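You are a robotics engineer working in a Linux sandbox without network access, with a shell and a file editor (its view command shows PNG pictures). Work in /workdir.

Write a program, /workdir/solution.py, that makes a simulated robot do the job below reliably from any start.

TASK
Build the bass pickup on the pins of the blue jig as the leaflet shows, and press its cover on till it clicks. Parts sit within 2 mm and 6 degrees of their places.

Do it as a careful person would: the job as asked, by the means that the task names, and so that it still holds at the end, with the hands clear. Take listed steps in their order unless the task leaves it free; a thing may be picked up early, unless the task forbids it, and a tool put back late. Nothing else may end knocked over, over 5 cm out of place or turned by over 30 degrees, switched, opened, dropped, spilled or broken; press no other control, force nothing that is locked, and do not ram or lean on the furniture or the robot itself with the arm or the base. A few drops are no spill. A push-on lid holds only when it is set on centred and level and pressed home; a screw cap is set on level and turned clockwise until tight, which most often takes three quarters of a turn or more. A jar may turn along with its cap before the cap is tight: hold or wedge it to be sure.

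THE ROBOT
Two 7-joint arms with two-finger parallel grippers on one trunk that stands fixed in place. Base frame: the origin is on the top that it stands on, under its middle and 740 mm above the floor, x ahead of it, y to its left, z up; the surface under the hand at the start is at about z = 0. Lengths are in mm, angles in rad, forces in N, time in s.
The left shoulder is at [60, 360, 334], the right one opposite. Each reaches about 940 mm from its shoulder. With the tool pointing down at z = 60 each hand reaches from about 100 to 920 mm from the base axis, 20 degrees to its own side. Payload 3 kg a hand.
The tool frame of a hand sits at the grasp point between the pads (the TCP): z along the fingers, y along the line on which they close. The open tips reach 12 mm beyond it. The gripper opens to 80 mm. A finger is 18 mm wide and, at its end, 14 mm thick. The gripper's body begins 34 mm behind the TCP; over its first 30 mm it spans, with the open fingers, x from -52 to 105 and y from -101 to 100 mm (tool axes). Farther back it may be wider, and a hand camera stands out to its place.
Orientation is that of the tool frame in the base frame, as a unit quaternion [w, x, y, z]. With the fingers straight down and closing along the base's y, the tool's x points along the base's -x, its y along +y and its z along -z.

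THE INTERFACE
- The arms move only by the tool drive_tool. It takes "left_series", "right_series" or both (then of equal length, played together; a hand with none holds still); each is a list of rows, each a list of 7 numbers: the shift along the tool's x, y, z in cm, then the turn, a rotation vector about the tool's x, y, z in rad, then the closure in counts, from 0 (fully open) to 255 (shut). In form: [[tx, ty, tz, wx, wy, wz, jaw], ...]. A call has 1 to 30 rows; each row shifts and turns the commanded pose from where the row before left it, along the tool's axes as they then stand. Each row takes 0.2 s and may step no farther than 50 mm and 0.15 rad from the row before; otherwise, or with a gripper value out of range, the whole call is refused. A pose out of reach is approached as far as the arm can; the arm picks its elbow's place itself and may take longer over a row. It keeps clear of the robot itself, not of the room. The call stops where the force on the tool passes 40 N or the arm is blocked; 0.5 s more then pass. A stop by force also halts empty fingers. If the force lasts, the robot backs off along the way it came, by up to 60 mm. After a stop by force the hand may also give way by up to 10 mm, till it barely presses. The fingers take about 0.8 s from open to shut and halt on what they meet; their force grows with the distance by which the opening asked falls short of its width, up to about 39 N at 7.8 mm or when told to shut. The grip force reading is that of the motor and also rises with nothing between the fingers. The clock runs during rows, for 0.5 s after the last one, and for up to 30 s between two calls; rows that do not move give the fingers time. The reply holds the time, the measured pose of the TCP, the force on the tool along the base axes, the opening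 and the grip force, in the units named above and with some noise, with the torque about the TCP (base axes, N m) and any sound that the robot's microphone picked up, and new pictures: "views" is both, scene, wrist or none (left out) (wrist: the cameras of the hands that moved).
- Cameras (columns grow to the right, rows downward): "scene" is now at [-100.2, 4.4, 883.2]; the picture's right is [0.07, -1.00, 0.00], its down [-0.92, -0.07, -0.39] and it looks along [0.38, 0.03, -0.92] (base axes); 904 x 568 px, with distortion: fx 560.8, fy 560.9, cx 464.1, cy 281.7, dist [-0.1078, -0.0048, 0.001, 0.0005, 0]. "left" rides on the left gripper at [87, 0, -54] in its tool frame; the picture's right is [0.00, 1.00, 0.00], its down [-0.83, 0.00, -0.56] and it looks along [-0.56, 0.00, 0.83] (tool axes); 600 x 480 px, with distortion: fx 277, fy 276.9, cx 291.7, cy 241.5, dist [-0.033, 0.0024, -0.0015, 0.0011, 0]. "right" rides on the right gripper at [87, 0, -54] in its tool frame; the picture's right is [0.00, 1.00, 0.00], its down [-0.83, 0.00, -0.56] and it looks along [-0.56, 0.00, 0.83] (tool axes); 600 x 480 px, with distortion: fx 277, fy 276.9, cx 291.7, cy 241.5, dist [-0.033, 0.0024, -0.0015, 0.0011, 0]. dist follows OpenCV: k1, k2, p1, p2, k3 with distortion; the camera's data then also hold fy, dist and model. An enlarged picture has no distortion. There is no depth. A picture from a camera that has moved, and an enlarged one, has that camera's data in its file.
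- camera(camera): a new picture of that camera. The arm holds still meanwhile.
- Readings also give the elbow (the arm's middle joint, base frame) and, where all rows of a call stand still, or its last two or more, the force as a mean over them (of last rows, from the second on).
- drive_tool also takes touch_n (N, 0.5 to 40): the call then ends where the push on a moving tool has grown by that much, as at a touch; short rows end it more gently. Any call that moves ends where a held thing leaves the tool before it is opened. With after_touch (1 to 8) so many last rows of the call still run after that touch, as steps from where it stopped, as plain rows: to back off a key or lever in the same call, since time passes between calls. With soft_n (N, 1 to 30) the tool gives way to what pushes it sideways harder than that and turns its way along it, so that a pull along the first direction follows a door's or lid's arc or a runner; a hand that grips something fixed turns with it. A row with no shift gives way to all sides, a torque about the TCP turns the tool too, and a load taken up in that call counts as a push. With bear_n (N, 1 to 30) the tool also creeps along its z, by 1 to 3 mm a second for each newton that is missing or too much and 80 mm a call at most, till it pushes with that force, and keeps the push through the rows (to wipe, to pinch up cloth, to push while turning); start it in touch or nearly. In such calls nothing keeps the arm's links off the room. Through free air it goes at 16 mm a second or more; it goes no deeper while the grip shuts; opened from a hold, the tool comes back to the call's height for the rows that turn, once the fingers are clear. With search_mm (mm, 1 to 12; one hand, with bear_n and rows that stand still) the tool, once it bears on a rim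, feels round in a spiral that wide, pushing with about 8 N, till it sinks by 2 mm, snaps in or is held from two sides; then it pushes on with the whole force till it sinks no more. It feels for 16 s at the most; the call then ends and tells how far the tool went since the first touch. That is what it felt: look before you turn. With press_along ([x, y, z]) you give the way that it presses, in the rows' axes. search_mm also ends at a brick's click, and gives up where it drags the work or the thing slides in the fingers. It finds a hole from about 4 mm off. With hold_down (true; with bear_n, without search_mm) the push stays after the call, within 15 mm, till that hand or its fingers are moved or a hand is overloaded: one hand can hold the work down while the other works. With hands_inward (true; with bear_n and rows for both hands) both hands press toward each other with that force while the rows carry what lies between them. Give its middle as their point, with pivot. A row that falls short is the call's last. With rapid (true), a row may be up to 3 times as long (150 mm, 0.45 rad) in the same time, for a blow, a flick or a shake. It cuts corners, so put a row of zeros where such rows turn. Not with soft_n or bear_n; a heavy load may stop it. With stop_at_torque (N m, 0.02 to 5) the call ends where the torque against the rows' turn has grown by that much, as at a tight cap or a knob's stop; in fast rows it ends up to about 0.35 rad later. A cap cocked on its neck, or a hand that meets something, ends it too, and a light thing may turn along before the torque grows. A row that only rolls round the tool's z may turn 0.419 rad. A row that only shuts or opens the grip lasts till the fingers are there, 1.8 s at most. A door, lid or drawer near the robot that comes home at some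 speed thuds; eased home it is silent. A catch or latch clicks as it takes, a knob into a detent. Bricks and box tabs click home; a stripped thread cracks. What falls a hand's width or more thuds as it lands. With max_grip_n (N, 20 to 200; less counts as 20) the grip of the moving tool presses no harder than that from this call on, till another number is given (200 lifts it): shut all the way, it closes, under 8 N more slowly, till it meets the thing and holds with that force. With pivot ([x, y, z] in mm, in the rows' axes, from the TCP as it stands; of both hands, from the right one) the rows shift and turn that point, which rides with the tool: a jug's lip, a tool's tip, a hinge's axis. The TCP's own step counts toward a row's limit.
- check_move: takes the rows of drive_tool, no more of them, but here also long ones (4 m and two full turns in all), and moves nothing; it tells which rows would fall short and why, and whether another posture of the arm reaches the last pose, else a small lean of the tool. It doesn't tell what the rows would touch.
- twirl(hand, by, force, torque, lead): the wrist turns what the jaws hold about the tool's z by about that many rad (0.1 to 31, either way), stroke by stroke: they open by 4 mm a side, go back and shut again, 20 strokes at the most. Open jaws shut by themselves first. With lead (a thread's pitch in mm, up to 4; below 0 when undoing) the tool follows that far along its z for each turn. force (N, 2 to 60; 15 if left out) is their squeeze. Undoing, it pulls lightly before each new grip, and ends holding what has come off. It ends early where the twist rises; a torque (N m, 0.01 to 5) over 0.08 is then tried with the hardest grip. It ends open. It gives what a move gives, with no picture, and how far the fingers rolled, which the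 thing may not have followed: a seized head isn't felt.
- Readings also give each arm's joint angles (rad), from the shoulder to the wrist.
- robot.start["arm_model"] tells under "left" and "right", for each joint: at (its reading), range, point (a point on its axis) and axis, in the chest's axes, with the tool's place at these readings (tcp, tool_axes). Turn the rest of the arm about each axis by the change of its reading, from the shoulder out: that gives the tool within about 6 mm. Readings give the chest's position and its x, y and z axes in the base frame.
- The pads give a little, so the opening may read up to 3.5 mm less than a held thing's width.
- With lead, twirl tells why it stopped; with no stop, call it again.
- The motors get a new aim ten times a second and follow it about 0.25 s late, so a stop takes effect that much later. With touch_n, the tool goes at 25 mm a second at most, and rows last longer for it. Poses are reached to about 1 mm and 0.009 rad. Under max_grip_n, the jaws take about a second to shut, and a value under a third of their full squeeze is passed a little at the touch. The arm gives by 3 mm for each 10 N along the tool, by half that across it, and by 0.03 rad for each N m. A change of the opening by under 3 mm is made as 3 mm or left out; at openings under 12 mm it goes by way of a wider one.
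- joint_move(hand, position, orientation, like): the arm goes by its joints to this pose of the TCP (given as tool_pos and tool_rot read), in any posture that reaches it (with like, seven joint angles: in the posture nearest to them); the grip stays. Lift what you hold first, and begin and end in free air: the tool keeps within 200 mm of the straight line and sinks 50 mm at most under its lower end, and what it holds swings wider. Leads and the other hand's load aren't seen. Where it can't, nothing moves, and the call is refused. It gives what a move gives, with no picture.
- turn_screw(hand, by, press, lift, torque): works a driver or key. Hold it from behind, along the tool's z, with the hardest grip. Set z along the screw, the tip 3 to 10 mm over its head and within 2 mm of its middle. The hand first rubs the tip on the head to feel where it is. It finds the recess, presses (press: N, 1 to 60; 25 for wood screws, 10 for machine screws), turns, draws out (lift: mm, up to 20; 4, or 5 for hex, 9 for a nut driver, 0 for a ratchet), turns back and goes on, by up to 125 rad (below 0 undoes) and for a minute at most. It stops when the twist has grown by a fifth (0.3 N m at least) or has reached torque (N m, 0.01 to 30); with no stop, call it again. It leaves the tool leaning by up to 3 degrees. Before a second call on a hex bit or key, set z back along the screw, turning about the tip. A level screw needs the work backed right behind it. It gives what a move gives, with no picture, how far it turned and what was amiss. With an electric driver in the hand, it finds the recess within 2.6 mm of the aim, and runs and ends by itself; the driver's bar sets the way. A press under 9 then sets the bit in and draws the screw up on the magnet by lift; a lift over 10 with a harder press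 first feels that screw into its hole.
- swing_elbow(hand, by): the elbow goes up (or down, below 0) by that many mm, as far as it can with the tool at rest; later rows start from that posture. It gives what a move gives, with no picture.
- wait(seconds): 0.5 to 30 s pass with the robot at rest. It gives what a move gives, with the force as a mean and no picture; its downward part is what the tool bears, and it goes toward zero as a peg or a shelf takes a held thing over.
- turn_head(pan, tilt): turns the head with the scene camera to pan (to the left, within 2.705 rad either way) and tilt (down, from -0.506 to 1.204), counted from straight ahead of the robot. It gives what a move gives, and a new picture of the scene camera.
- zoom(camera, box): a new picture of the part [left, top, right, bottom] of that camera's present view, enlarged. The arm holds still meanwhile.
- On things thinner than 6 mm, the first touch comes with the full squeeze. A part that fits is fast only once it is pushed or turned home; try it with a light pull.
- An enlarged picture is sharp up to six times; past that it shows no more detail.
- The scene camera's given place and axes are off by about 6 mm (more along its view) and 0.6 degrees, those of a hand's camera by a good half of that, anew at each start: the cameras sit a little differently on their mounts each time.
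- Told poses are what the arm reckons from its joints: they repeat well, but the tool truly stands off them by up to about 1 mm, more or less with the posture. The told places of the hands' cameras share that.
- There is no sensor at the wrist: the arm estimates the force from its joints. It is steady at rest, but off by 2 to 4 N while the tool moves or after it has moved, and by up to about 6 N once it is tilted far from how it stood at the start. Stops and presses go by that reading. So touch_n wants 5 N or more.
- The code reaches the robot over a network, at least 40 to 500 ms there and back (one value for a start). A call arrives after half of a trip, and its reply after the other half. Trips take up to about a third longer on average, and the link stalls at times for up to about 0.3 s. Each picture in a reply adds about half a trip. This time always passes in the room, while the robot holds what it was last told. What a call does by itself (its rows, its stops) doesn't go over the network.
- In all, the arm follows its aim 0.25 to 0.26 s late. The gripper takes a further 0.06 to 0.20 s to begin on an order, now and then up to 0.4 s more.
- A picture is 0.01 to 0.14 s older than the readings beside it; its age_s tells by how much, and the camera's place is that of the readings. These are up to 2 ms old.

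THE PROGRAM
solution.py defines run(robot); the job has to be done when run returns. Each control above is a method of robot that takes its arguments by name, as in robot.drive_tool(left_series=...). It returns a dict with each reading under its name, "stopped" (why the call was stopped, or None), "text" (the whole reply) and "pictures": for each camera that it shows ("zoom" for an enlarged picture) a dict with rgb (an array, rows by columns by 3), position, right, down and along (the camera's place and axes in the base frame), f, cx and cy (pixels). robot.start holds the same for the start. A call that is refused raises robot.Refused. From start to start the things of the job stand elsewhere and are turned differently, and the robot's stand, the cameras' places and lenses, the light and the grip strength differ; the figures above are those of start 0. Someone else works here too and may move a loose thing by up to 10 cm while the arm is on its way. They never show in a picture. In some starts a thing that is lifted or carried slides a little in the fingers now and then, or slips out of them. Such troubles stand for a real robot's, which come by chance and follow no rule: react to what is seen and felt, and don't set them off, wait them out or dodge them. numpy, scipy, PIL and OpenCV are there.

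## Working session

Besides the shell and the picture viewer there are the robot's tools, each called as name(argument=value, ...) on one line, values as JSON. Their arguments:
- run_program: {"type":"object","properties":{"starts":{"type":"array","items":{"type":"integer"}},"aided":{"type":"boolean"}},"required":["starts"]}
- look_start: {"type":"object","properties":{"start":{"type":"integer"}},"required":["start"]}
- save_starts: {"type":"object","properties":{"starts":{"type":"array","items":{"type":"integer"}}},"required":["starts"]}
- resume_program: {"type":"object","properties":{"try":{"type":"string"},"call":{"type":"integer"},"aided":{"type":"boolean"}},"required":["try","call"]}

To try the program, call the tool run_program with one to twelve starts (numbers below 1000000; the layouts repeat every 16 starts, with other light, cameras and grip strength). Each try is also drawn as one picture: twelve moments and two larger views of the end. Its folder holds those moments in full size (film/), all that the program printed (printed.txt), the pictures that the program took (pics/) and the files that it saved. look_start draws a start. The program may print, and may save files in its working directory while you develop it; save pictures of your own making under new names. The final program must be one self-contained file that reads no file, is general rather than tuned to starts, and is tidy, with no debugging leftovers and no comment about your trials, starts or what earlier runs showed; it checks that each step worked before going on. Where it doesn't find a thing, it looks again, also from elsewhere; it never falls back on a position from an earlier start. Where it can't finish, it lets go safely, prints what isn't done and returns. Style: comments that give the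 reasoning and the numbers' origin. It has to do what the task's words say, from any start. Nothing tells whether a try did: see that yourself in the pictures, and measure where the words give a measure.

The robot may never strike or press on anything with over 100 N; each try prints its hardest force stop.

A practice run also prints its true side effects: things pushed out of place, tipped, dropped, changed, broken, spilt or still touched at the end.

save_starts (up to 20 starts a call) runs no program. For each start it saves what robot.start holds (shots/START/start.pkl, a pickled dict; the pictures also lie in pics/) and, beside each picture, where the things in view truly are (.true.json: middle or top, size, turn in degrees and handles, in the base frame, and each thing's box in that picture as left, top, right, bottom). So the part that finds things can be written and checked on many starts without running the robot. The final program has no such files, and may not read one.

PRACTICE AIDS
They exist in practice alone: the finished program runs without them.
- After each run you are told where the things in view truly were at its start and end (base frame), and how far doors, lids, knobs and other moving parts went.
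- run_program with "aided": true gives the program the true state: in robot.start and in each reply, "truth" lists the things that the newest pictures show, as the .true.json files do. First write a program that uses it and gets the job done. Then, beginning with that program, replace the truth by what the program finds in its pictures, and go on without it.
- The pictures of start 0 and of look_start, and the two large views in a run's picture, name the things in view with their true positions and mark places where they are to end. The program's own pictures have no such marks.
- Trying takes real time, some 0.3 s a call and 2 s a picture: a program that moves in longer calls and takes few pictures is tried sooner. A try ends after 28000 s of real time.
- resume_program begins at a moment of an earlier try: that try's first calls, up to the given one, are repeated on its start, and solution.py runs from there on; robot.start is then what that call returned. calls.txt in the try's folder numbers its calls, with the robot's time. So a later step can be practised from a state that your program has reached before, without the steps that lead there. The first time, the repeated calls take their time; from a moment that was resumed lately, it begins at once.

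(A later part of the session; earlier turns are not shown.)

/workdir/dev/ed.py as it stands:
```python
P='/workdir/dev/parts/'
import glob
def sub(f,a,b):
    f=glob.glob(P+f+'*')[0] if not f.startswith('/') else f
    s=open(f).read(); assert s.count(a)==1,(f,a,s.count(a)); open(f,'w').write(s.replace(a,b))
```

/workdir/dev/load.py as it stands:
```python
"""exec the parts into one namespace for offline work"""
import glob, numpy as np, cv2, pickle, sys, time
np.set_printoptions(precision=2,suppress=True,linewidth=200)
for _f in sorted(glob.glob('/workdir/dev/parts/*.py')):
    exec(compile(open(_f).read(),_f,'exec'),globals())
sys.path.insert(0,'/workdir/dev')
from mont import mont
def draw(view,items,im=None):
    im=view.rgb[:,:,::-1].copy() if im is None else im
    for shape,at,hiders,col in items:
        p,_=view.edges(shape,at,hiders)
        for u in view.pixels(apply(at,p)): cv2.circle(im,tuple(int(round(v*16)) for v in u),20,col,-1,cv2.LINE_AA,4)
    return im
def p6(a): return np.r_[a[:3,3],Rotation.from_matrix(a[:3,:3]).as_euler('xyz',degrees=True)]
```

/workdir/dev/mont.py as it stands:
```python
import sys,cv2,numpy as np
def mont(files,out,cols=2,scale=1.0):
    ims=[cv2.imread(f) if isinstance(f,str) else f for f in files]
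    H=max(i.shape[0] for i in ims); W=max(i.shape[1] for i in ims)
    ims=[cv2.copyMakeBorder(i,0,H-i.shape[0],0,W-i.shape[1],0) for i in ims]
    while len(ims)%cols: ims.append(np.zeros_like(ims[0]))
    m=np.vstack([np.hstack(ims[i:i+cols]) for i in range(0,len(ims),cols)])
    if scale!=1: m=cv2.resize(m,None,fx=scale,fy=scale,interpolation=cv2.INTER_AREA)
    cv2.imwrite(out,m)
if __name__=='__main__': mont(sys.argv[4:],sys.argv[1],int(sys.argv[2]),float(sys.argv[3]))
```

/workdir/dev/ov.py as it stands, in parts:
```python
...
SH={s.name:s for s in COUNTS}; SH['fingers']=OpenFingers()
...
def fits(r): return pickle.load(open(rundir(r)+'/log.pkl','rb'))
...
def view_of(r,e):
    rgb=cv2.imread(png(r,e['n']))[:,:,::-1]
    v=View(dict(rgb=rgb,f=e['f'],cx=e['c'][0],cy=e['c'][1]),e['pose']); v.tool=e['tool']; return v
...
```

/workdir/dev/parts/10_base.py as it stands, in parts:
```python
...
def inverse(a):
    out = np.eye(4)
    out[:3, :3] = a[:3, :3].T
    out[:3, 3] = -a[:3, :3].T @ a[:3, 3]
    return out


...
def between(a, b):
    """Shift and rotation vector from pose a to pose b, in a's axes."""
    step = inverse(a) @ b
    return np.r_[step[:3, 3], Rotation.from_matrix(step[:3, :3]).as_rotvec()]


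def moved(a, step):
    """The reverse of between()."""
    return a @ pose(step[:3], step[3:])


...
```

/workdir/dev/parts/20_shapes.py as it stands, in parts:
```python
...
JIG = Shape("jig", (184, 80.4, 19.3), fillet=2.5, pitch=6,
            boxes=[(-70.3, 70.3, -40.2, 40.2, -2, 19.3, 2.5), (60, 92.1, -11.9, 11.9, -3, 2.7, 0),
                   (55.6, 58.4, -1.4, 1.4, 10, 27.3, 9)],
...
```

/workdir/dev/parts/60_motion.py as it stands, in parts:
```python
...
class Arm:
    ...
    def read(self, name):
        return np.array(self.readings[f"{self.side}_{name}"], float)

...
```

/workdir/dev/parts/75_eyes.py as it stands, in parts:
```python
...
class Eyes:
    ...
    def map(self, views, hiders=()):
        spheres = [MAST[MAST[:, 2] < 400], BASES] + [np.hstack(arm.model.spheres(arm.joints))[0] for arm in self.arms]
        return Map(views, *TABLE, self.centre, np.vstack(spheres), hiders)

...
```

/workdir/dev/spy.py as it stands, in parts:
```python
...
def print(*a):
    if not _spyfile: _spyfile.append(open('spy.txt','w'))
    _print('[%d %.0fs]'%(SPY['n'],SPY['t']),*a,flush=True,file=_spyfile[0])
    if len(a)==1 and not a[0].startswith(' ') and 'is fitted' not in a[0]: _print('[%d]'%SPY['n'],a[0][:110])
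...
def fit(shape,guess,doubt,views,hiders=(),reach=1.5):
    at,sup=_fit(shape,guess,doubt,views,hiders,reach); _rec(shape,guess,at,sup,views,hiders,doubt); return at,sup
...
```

View /workdir/pics/m.png

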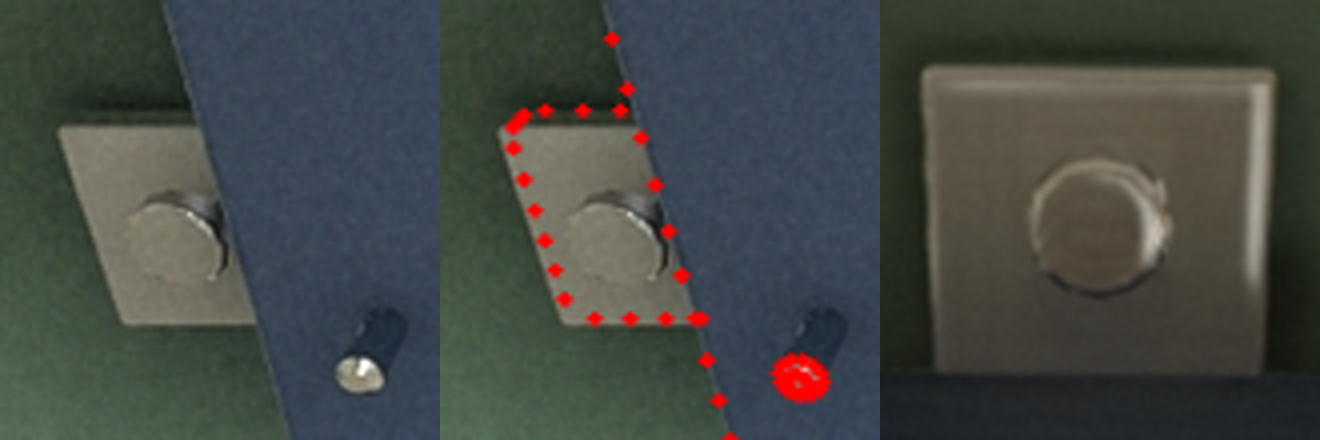

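```bash
cd /workdir && python3 - <<'E'
exec(open('/workdir/dev/ed.py').read())
sub('20','(-70.3, 70.3, -40.2, 40.2, -2, 19.3, 2.5), (60, 92.1, -11.9, 11.9, -3, 2.7, 0)','(-70.3, 70.3, -40.2, 40.2, -0.5, 19.3, 2.5), (60, 92, -11.9, 11.9, -0.2, 4.1, 0)')
E
cat > dev/tint.py <<'E'
__name__='x'
exec(open('/workdir/dev/ov.py').read())
np.set_printoptions(precision=2,suppress=True,linewidth=200)
runs=[os.path.basename(d) for d in sorted(glob.glob('/workdir/runs/0[23]*_start*')) if os.path.exists(d+'/log.pkl') and os.path.basename(d)[:3]>='023']
VAR=[(1,1),(1,2),(.7,2),(.6,3)]
R={}
rng=np.random.default_rng(0)
for name in runs:
    seen=set(); cnt={}
    for r in fits(name):
        k=(r['who'][-1],r['shape'])
        if r['sup']<.5 or k[0] in('calibrate',) or (r['n'],k) in seen or cnt.get(k,0)>=2: continue
        seen.add((r['n'],k)); cnt[k]=cnt.get(k,0)+1
        v=view_of(name,r); raw=v.image; m=raw.mean(2,keepdims=True); sh=SH[r['shape']]
        jit=[np.r_[rng.normal(size=2)*.35,0,0,0,0] for _ in range(2)]
        for var in VAR:
            v.image=var[0]*m+var[1]*(raw-m)
            f=[fit(sh,moved(r['guess'],j),r['doubt'],[v],r['hiders'],1.0) for j in jit]
            wrong=fit(sh,moved(r['at'],(4,4,0,0,0,0)),(.3,.3,.3,.1,.1,.1),[v],r['hiders'],1.0)[1]
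            d=between(r['at'],f[0][0])
            R.setdefault(k,{}).setdefault(var,[]).append([f[0][1],wrong,np.linalg.norm(between(f[0][0],f[1][0])[:3]),np.linalg.norm(d[:3]),(inverse(v.tool)@f[0][0])[1,3]])
for k,x in sorted(R.items()):
    print(k[0][-4:],k[1][:6].ljust(6),' | '.join('%.2f %.2f w%.2f j%.2f m%.2f'%(np.percentile(a[:,0],3),np.median(a[:,0]),np.percentile(a[:,1],90),np.percentile(a[:,2],90),np.percentile(a[:,3],90))+(' y%.2f'%a[:,4].std() if k[0]=='check_hold' else '') for a in map(np.array,x.values())))
E
timeout 575 python3 dev/tint.py
```

```text
(no output)
```

```bash
cd /workdir && sed -i "s/cnt.get(k,0)>=2/cnt.get(k,0)>=1/" dev/tint.py && sed -i 's/^R={}$/R={}; cv2.setNumThreads(1)/' dev/tint.py && export OMP_NUM_THREADS=1 OPENBLAS_NUM_THREADS=1 && time python3 dev/tint.py > /tmp/tint.txt 2>&1; cat /tmp/tint.txt
```

```text
base basepl 0.89 0.94 w0.23 j0.02 m0.01 | 0.89 0.94 w0.24 j0.02 m0.07 | 0.85 0.91 w0.24 j0.01 m0.10 | 0.84 0.90 w0.24 j0.03 m0.19
base coil   0.85 0.95 w0.23 j0.66 m0.17 | 0.84 0.97 w0.23 j0.17 m0.21 | 0.82 0.95 w0.28 j0.26 m0.28 | 0.79 0.92 w0.28 j0.58 m1.01
base jig    0.88 0.96 w0.11 j0.42 m0.41 | 0.97 1.00 w0.11 j0.01 m0.61 | 0.97 1.00 w0.10 j0.01 m0.62 | 0.98 1.00 w0.11 j0.01 m0.65
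hold basepl 0.88 0.96 w0.31 j0.03 m0.04 y0.14 | 0.88 0.97 w0.33 j0.02 m0.09 y0.14 | 0.86 0.96 w0.31 j0.05 m0.19 y0.14 | 0.86 0.95 w0.34 j0.03 m0.28 y0.14
hold coil   0.94 0.99 w0.20 j0.11 m0.55 y0.09 | 0.95 0.99 w0.21 j0.05 m0.67 y0.09 | 0.93 0.99 w0.19 j0.05 m0.71 y0.09 | 0.93 0.99 w0.20 j0.04 m0.71 y0.09
hold cover  0.47 0.81 w0.23 j0.05 m0.02 y0.10 | 0.49 0.83 w0.24 j0.04 m0.03 y0.08 | 0.48 0.82 w0.23 j0.03 m0.03 y0.11 | 0.47 0.82 w0.23 j0.03 m0.08 y0.12
hold magnet 0.77 0.99 w0.34 j0.03 m0.01 y0.06 | 0.77 0.99 w0.35 j0.03 m0.03 y0.06 | 0.75 0.97 w0.34 j0.03 m0.05 y0.05 | 0.70 0.96 w0.34 j0.02 m0.09 y0.06
hold pole   0.67 0.88 w0.25 j0.04 m0.03 y0.12 | 0.77 0.91 w0.29 j0.04 m0.04 y0.12 | 0.67 0.86 w0.20 j0.04 m0.07 y0.12 | 0.66 0.87 w0.19 j0.04 m0.10 y0.12
hold spacer 0.80 0.95 w0.36 j0.45 m0.32 y0.07 | 0.85 0.97 w0.37 j0.47 m0.16 y0.07 | 0.85 0.94 w0.35 j0.19 m0.26 y0.10 | 0.85 0.95 w0.35 j0.19 m0.70 y0.10
seat basepl 0.79 0.96 w0.30 j0.09 m0.08 | 0.75 0.93 w0.31 j0.08 m0.15 | 0.76 0.92 w0.29 j0.07 m0.19 | 0.73 0.90 w0.31 j0.08 m0.27
seat coil   0.83 0.95 w0.33 j0.19 m0.10 | 0.84 0.94 w0.36 j0.21 m0.15 | 0.82 0.91 w0.31 j0.21 m0.14 | 0.81 0.90 w0.30 j0.26 m0.18
seat cover  0.67 0.79 w0.43 j0.12 m0.09 | 0.68 0.77 w0.42 j0.12 m0.09 | 0.67 0.76 w0.43 j0.11 m0.11 | 0.67 0.74 w0.42 j0.13 m0.14
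seat magnet 0.84 1.00 w0.34 j0.27 m0.25 | 0.88 1.00 w0.34 j0.21 m0.25 | 0.86 1.00 w0.32 j0.16 m0.26 | 0.83 1.00 w0.33 j0.17 m0.24
seat pole   0.84 0.88 w0.20 j1.09 m0.58 | 0.85 0.89 w0.20 j1.10 m0.57 | 0.81 0.86 w0.18 j1.10 m0.57 | 0.80 0.86 w0.18 j1.09 m0.57
seat spacer 0.80 0.98 w0.56 j0.86 m0.51 | 0.86 1.00 w0.56 j0.82 m0.63 | 0.84 0.99 w0.55 j0.58 m0.59 | 0.79 0.99 w0.64 j0.55 m0.59
mine basepl 0.85 0.93 w0.31 j0.02 m0.03 | 0.85 0.93 w0.29 j0.03 m0.12 | 0.83 0.89 w0.27 j0.03 m0.23 | 0.80 0.87 w0.27 j0.07 m0.32
mine block  0.86 0.95 w0.40 j0.05 m0.15 | 0.89 0.99 w0.42 j0.04 m0.32 | 0.89 0.99 w0.40 j0.06 m0.43 | 0.89 1.00 w0.45 j0.03 m0.54
mine coil   0.83 0.95 w0.32 j0.07 m0.04 | 0.89 0.96 w0.33 j0.05 m0.14 | 0.85 0.94 w0.36 j0.06 m0.19 | 0.84 0.95 w0.34 j0.09 m0.57
mine cover  0.74 0.87 w0.28 j0.01 m0.02 | 0.75 0.88 w0.32 j0.01 m0.16 | 0.74 0.88 w0.30 j0.01 m0.20 | 0.75 0.89 w0.30 j0.01 m0.46
mine magnet 0.65 0.86 w0.28 j0.03 m0.02 | 0.74 0.93 w0.28 j0.01 m0.10 | 0.64 0.86 w0.25 j0.01 m0.16 | 0.74 0.96 w0.24 j0.01 m0.36
mine pole   0.60 0.81 w0.40 j0.06 m0.04 | 0.61 0.83 w0.39 j0.06 m0.09 | 0.48 0.76 w0.36 j0.05 m0.17 | 0.47 0.74 w0.37 j0.11 m0.23
mine spacer 0.84 1.00 w0.31 j0.04 m0.01 | 0.84 1.00 w0.31 j0.02 m0.11 | 0.84 1.00 w0.27 j0.02 m0.24 | 0.84 1.00 w0.24 j0.02 m0.96
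_jig jig    0.79 0.89 w0.27 j0.01 m0.29 | 0.86 0.92 w0.27 j0.01 m0.28 | 0.85 0.91 w0.27 j0.00 m0.28 | 0.86 0.91 w0.29 j0.00 m0.30
real	5m58.181s
user	5m53.367s
sys	0m4.158s
```

```bash
cd /workdir; ls; ls dev dev/parts; wc -l dev/parts/*.py; ls -d */ | head -50
```

```text
dev
pics
runs
shots
solution.py
start0
dev:
a_self.py
a_self2.py
a_self3.py
a_self4.py
build.py
c1.py
cache16.pkl
cache17.pkl
cache18.pkl
cache19.pkl
cache20.pkl
cache21.pkl
cache22.pkl
cache23.pkl
cache24.pkl
cache25.pkl
cache26.pkl
cache27.pkl
cache28.pkl
cache29.pkl
cache30.pkl
cache31.pkl
chroma.py
drop.py
ed.py
f1.py
f2.py
f3.py
f4.py
f5.py
f6.py
g1.pkl
g1.py
g2.pkl
g2.py
g3.py
g4.py
g5.py
geo.py
k0.py
k1.py
k2.py
load.py
mont.py
ov.py
p1.py
p2.py
p3.py
p4.py
p_self.py
p_self2.py
parts
pins.py
probe_lib.py
probe_settle.py
s0.py
s1.py
s2.py
s3.py
s4.py
s5.py
s6.py
showlog.py
sp.sh
spy.py
stale.py
stop_at_poles.py
t1.py
t2.py
t3.py
t4.py
t5.py
tilt.py
tint.py

dev/parts:
10_base.py
20_shapes.py
30_sight.py
40_arm.py
50_room.py
55_survey.py
60_motion.py
70_plan.py
75_eyes.py
80_job.py
   98 dev/parts/10_base.py
  104 dev/parts/20_shapes.py
  137 dev/parts/30_sight.py
  124 dev/parts/40_arm.py
  144 dev/parts/50_room.py
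  165 dev/parts/55_survey.py
  270 dev/parts/60_motion.py
  247 dev/parts/70_plan.py
  218 dev/parts/75_eyes.py
  234 dev/parts/80_job.py
 1741 total
dev/
pics/
runs/
shots/
start0/
```

```bash
cd /workdir; cat dev/parts/10_base.py dev/parts/20_shapes.py dev/parts/30_sight.py
```

```text
import itertools
from collections import namedtuple

import cv2
import numpy as np
from scipy.optimize import linprog
from scipy.sparse.csgraph import dijkstra
from scipy.spatial.transform import Rotation

# ---------------------------------------------------------------- poses
# A pose is a 4 x 4 matrix in the base frame, lengths in mm.
DEG = np.pi / 180
SIDES = (-1, 1)


def pose(xyz=(0, 0, 0), turn=(0, 0, 0)):
    """The pose with this place and this rotation vector."""
    out = np.eye(4)
    out[:3, :3] = Rotation.from_rotvec(turn).as_matrix()
    out[:3, 3] = xyz
    return out


def flat(x, y, yaw=0.0, z=0.0):
    """The pose of a thing that stands level."""
    return pose((x, y, z), (0, 0, yaw))


def inverse(a):
    out = np.eye(4)
    out[:3, :3] = a[:3, :3].T
    out[:3, 3] = -a[:3, :3].T @ a[:3, 3]
    return out


def apply(a, points):
    return np.asarray(points, float) @ a[:3, :3].T + a[:3, 3]


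def between(a, b):
    """Shift and rotation vector from pose a to pose b, in a's axes."""
    step = inverse(a) @ b
    return np.r_[step[:3, 3], Rotation.from_matrix(step[:3, :3]).as_rotvec()]


def moved(a, step):
    """The reverse of between()."""
    return a @ pose(step[:3], step[3:])


def shifted(a, x=0.0, y=0.0, z=0.0):
    """Pose a, shifted along the base's axes."""
    return pose((x, y, z)) @ a


def blend(a, b, share):
    return moved(a, between(a, b) * share)


def yaw_of(a):
    return np.arctan2(a[1, 0], a[0, 0])


def level(a):
    """Pose a without its tilt."""
    return flat(*a[:2, 3], yaw_of(a), a[2, 3])


def apart(a, b):
    """Distance of two poses in plan."""
    return np.hypot(*(a[:2, 3] - b[:2, 3]))


def unit(v):
    return v / np.maximum(np.linalg.norm(v, axis=-1, keepdims=True), 1e-9)


def wrap(angle, period=2 * np.pi):
    return (angle + period / 2) % period - period / 2


def spin(axis, angles):
    """A stack of rotation matrices about y (axis 1) or z (axis 2)."""
    i, j = (axis + 1) % 3, (axis + 2) % 3
    out = np.zeros(np.shape(angles) + (3, 3))
    out[..., axis, axis] = 1
    out[..., i, i] = out[..., j, j] = np.cos(angles)
    out[..., j, i] = np.sin(angles)
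    out[..., i, j] = -np.sin(angles)
    return out


def hand_pose(xyz, yaw, lean=0.0):
    """The tool pointing down. At yaw 0 its camera is on the robot's side; a lean above 0
    lifts the camera, one below 0 lowers it."""
    return pose(xyz, (0, 0, yaw)) @ pose(turn=(0, np.pi + lean, 0))


# ---------------------------------------------------------------- shapes
MIRRORS = np.array([(a, b, 1) for a in SIDES for b in SIDES], float)


class Shape:
    """A thing as a body (boxes) and as a camera sees it (points on its edges). Its x runs along
    it, and its origin is the middle of its underside.

    boxes are (x0, x1, y0, y1, z0, z1, radius of the corners in plan), rings are level circles
    (x, y, z, radius, and how many degrees the two faces there look up); both are mirrored in x and y.
    An edge point is a row: the middle of its fillet, its direction, the normals of the two faces
    that meet there, and the fillet's radius."""

    def __init__(self, name, size, boxes=None, rings=(), fillet=0.3, pitch=4.0):
        self.name, self.size = name, np.array(size, float)
        length, width, height = size
        if boxes is None:
            boxes = [(-length / 2, length / 2, -width / 2, width / 2, 0, height, fillet)]
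        boxes = np.unique([[*np.sort(np.reshape(box[:6], (3, 2)).T * mirror, 0).ravel(), box[6]]
                           for box in boxes for mirror in MIRRORS], axis=0)
        self.boxes = boxes[:, :6].reshape(-1, 2, 3)
        rows = [row for box, corner in zip(self.boxes, boxes[:, 6])
                for row in self.box_edges(box, corner, fillet, pitch)]
        for x, y, z, radius, *ups in {(a * r[0], b * r[1], *r[2:]) for r in rings for a, b, _ in MIRRORS}:
            for angle in np.arange(15, 360, 30 if radius < 3 else 20) * DEG:
                out = np.array([np.cos(angle), np.sin(angle), 0])
                faces = np.ravel([out * np.cos(up * DEG) + (0, 0, np.sin(up * DEG)) for up in ups])
                rows.append([*(radius * out + (x, y, z)), -out[1], out[0], 0, *faces, 0])
        self.edges = np.array(sorted(rows))

    def box_edges(self, box, corner, fillet, pitch):
        for along, ends in itertools.product(range(3), itertools.product((0, 1), (0, 1))):
            across = [axis for axis in range(3) if axis != along]
            faces = np.eye(3)[across] * np.take(SIDES, ends)[:, None]
            first, last = box[:, along] + np.array([1, -1]) * (1 + (corner if along < 2 else 0))
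            if last < first or along == 2 and corner > fillet:
                continue
            count = int((last - first) / pitch) + 3
            for place in first + (last - first) * (np.arange(count) + 0.5) / count:
                point = np.full(3, place)
                point[across] = box[ends, across]
                # An edge stands free where three of the four quarters round it are air.
                quarters = point + 0.1 * MIRRORS[:, :2] @ faces
                if ((quarters[:, None] > self.boxes[:, 0]) & (quarters[:, None] < self.boxes[:, 1])
                        ).all(2).any(1).sum() == 1:
                    yield [*(point - fillet * faces.sum(0)), *np.eye(3)[along], *faces.ravel(), fillet]

    def outline(self, eye):
        """The edge points that face an eye, and their directions. On a fillet the edge lies where
        the sight line grazes it; a wide fillet seen full on shows no edge."""
        middle, along, one, two, radius = np.split(self.edges, [3, 6, 9, 12], axis=1)
        a, b = (((eye - middle) * face).sum(1, keepdims=True) for face in (one, two))
        grazed = a * b < 0
        points = middle + radius * unit(np.where(grazed, one * abs(b) + two * abs(a), one + two))
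        seen = (grazed | (a > 0) & (radius < 1))[:, 0]
        if len(self.boxes) > 1:
            seen &= ~hidden(points, eye, self.boxes, -0.25 - 0.45 * radius.max())
        return points[seen], along[seen]


def hidden(points, eye, boxes, grown):
    """Whether the sight line from each point to the eye runs through one of the boxes."""
    ray = (eye - points)[:, None] + 1e-9
    thin = (boxes[:, 1] - boxes[:, 0]) / 2 - 0.2
    grown = np.maximum(grown, -thin)
    a, b = (boxes[:, 0] - grown - points[:, None]) / ray, (boxes[:, 1] + grown - points[:, None]) / ray
    enter, leave = np.minimum(a, b).max(2), np.maximum(a, b).min(2)
    return ((leave > np.maximum(enter, 0.01)) & (enter < 1)).any(1)


# All sizes were measured in enlarged pictures of the hand cameras.
PIN_X, POLE_XS, ROW_Y = 57.0, (-28.5, -9.5, 9.5, 28.5), 12.2
JIG = Shape("jig", (184, 80.4, 19.3), fillet=2.5, pitch=6,
            boxes=[(-70.3, 70.3, -40.2, 40.2, -0.5, 19.3, 2.5), (60, 92, -11.9, 11.9, -0.2, 4.1, 0),
                   (55.6, 58.4, -1.4, 1.4, 10, 27.3, 9)],
            rings=[(PIN_X, 0, 28.3, 1.1, 45, 90), (PIN_X, 0, 27.3, 2.0, 0, 45)])
PLATE = Shape("baseplate", (129, 57.2, 14.4), pitch=7, rings=[(PIN_X, 0, 1.9, 2.4, 90, 90)],
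              boxes=[(-48.6, 48.6, -28.6, 28.6, 0, 1.9, 1.5), (40, 64.5, -9, 9, 0, 1.9, 3.5),   # floor, ears
                     (44.6, 46.2, -26.2, 26.2, 0, 14.4, 0), (34.1, 46.2, 24.7, 26.2, 0, 14.4, 0),  # walls
                     (-45, 45, 24.7, 26.2, 0, 4.8, 0), (-45, 45, 7.2, 17.1, 0, 4.8, 0)])       # lips, strips
SPACER = Shape("spacer", (88, 6.8, 7.8), fillet=0.4, pitch=5)
MAGNET = Shape("magnet", (88, 13.2, 7.9), fillet=0.4, pitch=5)
COIL = Shape("coil", (88, 23.7, 13), fillet=0.2, rings=[(x, 0, 13, 5.06, 90, 90) for x in POLE_XS],
             boxes=[(-44, 44, -11.85, 11.85, 0, 1.2, 6), (-44, 44, -11.85, 11.85, 11.8, 13, 6),
                    (-41, 41, -10.5, 10.5, 0.5, 12.5, 99)])
COVER = Shape("cover", (97.2, 57.2, 24.1), fillet=1.2,
              rings=[(x, ROW_Y, 24.1, 5.6, 90, 90) for x in POLE_XS])
BLOCK = Shape("block", (136, 70, 14), fillet=1.0, pitch=6, rings=[(x, 18, 14, 5.2, 90, 90) for x in (17, 51)])
# A square bar whose fillets are half as wide as itself is a cylinder.
POLE = Shape("pole", (9.4, 9.4, 24), fillet=4.7, pitch=3,
             rings=[(0, 0, 24, 3.75, 45, 90), (0, 0, 23, 4.7, 0, 45),
                    (0, 0, 1, 4.7, 0, -45), (0, 0, 0, 3.75, -45, -90)])


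class OpenFingers:
    """The sharp edges of the open fingers that their own camera sees, in the tool's axes."""
    size = np.array([18, 108, 15])
    lines = np.array([[(8.7, 49.45, -4.5), (8.7, 49.45, 6)], [(8.7, 54.4, -4), (8.7, 54.4, 6)],
                      [(8, 48.5, -5.4), (-8, 48.5, -5.4)], [(-8.85, 42, -5.4), (-8.95, 47.4, -5.4)],
                      [(8.7, 43, 9.65), (8.7, 52, 9.75)], [(8.7, 50, -5.75), (8.7, 53.6, -5.75)]])

    def outline(self, _):
        a, b = np.vstack([self.lines, self.lines * (1, -1, 1)]).swapaxes(0, 1)
        return np.vstack(np.linspace(a, b, 10)), np.tile(unit(b - a), (10, 1))
# ---------------------------------------------------------------- measuring in pictures
def told_camera(picture):
    """The camera's pose as the robot tells it: x to the picture's right, y down, z ahead."""
    axes = np.transpose([picture["right"], picture["down"], picture["along"]])
    return pose(picture["position"], Rotation.from_matrix(axes).as_rotvec())


class View:
    """An enlarged picture (which has no distortion) and the camera that took it."""

    def __init__(self, picture, camera):
        self.pose, self.eye = camera, camera[:3, 3]
        self.f, self.centre = picture["f"], np.array([picture["cx"], picture["cy"]])
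        self.rgb, self.maps = picture["rgb"], {}
        # The root evens out the grain, so that dark and bright edges count alike.
        self.image = cv2.GaussianBlur(12 * np.sqrt(self.rgb.astype(np.float32) + 8), (0, 0), 0.8)

    def edge_maps(self, shrink):
        """How clear an edge each pixel of the shrunk picture is on, for each of eight directions."""
        if shrink not in self.maps:
            small = cv2.resize(self.image, None, fx=shrink, fy=shrink, interpolation=cv2.INTER_AREA)
            dx, dy = (cv2.Sobel(small, -1, *order) / 8 for order in ((1, 0), (0, 1)))
            across = np.array([np.linalg.norm(dx * np.cos(a) + dy * np.sin(a), axis=2)
                               for a in (np.arange(8) * np.pi / 8).astype(np.float32)])
            across = np.maximum(across - np.roll(across, 4, 0), 0)
            self.maps[shrink] = np.array([cv2.GaussianBlur(m / (m + 5), (0, 0), 0.8) for m in across])
        return self.maps[shrink]

    def pixels(self, points):
        local = (points - self.eye) @ self.pose[:3, :3]
        return (local[..., :2] / np.maximum(local[..., 2:], 1) * self.f + self.centre).astype(np.float32)

    def shows(self, points):
        uv = self.pixels(points)
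        return ((uv > 4) & (uv < np.array(self.rgb.shape[1::-1]) - 5)).all(-1)

    def scale(self, point):
        """Pixels to the mm there."""
        return self.f / max((point - self.eye) @ self.pose[:3, 2], 20)

    def sample(self, image, points):
        return cv2.remap(image, self.pixels(points), None, cv2.INTER_LINEAR, borderMode=cv2.BORDER_REPLICATE)

    def edges(self, shape, at, hiders):
        """The points of a shape's outline that this picture shows, and their directions, in the
        shape's axes. hiders are the (pose, boxes) of whatever else may be in the way."""
        points, along = shape.outline(apply(inverse(at), self.eye))
        world = apply(at, points)
        seen = self.shows(world)
        for place, boxes in hiders:
            seen &= ~hidden(apply(inverse(place), world), apply(inverse(place), self.eye), boxes, 0.2)
        return points[seen], along[seen]


def sweep(shape, guess, view, hiders, radius, turn):
    """The best of all poses on a 1 mm grid within radius (in plan) and turn of a guess, by how
    much edge of the right direction lies under the shape's outline."""
    shrink = min(1.0, 2 ** (np.round(2 * np.log2(2.5 / view.scale(guess[:3, 3]))) / 2))
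    maps = view.edge_maps(shrink)
    steps = np.arange(-np.ceil(radius), radius + 0.5)
    grid = np.array([(x, y, 0) for x in steps for y in steps if np.hypot(x, y) <= radius + 0.5])
    count = int(turn * shape.size.max() / 2)
    best = (-1, guess)
    for yaw in np.linspace(-turn, turn, 2 * count + 1) if count else [0]:
        at = shifted(guess, *-guess[:3, 3])
        at = shifted(flat(0, 0, yaw) @ at, *guess[:3, 3])
        points, along = view.edges(shape, at, hiders)
        if len(points) < 8:
            continue
        run = view.pixels(apply(at, points + along)) - view.pixels(apply(at, points))
        kind = np.round(np.arctan2(run[:, 0], -run[:, 1]) * 8 / np.pi).astype(int) % 8
        uv = ((view.pixels(apply(at, points) + grid[:, None]) + 0.5) * shrink).astype(int)
        uv = np.clip(uv, 0, np.array(maps.shape[:0:-1]) - 1)
        # Where the outline leaves a direction open, the guess stands.
        score = maps[kind, uv[..., 1], uv[..., 0]] @ shares(along) - 0.02 * np.linalg.norm(grid, axis=1) / radius
        if score.max() > best[0]:
            best = (score.max(), shifted(at, *grid[score.argmax()]))
    return best[1]


def shares(along):
    """Weights that add up to 1 and keep a bar's long edges from outvoting its ends."""
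    weight = 1 / np.sqrt(((along @ along.T) ** 2).sum(1))
    return weight / weight.sum()


def fit(shape, guess, doubt, views, hiders=(), reach=1.5):
    """Pull a shape's outline onto the nearest edges in the views, from up to reach mm away.

    doubt says how far the guess may be off: mm along and degrees about the shape's axes.
    Returns the pose and its support, the share of the outline that lies on an edge."""
    trust = 1 / (np.array(doubt) * (1, 1, 1, DEG, DEG, DEG)) ** 2
    at, support = guess, 0.0
    for span in np.r_[reach, np.geomspace(reach, 0.25, 6), 0.25]:
        normal, pull = np.diag(trust), -trust * between(guess, at)
        hits, directions = [], []
        for view in views:
            points, along = view.edges(shape, at, hiders)
            if not len(points):
                continue
            pixel = 1 / view.scale(apply(at, points.mean(0)))
            width = span + 0.5 * pixel
            across = unit(np.cross(along, points - apply(inverse(at), view.eye)))
            offset, weight = nearest_edge(view, at, points, along, across, width, pixel)
            hits.append(weight * (abs(offset) < 0.2 + pixel))
            directions.append(along)
            # 0.15 mm a point allows for shading, which shifts whole edges alike.
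            weight = weight / (1 + (2 * offset / width) ** 2) / np.hypot(0.15, 0.4 * pixel) ** 2
            slope = np.c_[across, np.cross(points, across)]
            normal = normal + slope.T @ (slope * weight[:, None])
            pull = pull + slope.T @ (weight * offset)
        if sum(map(len, hits)) < 8:
            return guess, 0.0
        at = moved(at, np.linalg.solve(normal, pull))
        support = np.concatenate(hits) @ shares(np.vstack(directions))
    return at, support


def best_fit(shape, guesses, *details):
    return max((fit(shape, guess, *details) for guess in guesses), key=lambda result: result[1])


def nearest_edge(view, at, points, along, across, width, pixel):
    """For each point, how far across its edge the picture's best step in colour lies (mm), and
    how clear that step is (0 to 1). Strong steps and near ones are preferred."""
    count = int(5 * width / pixel) + 5
    offsets = np.arange(-count, count + 1) * pixel / 2
    line = points[:, None] + across[:, None] * offsets[:, None]
    colour = np.mean([view.sample(view.image, apply(at, line + k * along[:, None]))
                      for k in np.linspace(-0.5, 0.5, 4)], axis=0)
    step = np.linalg.norm(colour[:, 4:] - colour[:, :-4], axis=2) / 2
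    before, here, after, offsets = step[:, :-2], step[:, 1:-1], step[:, 2:], offsets[3:-3]
    score = ((here >= before) & (here > after)) * here / (here + 8) * np.exp(-0.5 * (offsets / width) ** 2)
    best = np.arange(len(points)), score.argmax(1)
    a, b, c = before[best], here[best], after[best]
    offset = offsets[best[1]] + pixel / 4 * np.clip((a - c) / np.minimum(a - 2 * b + c, -1e-6), -1, 1)
    return offset, np.clip((b - 1.5) / 4, 0, 1) * (score[best] > 0.02)
```

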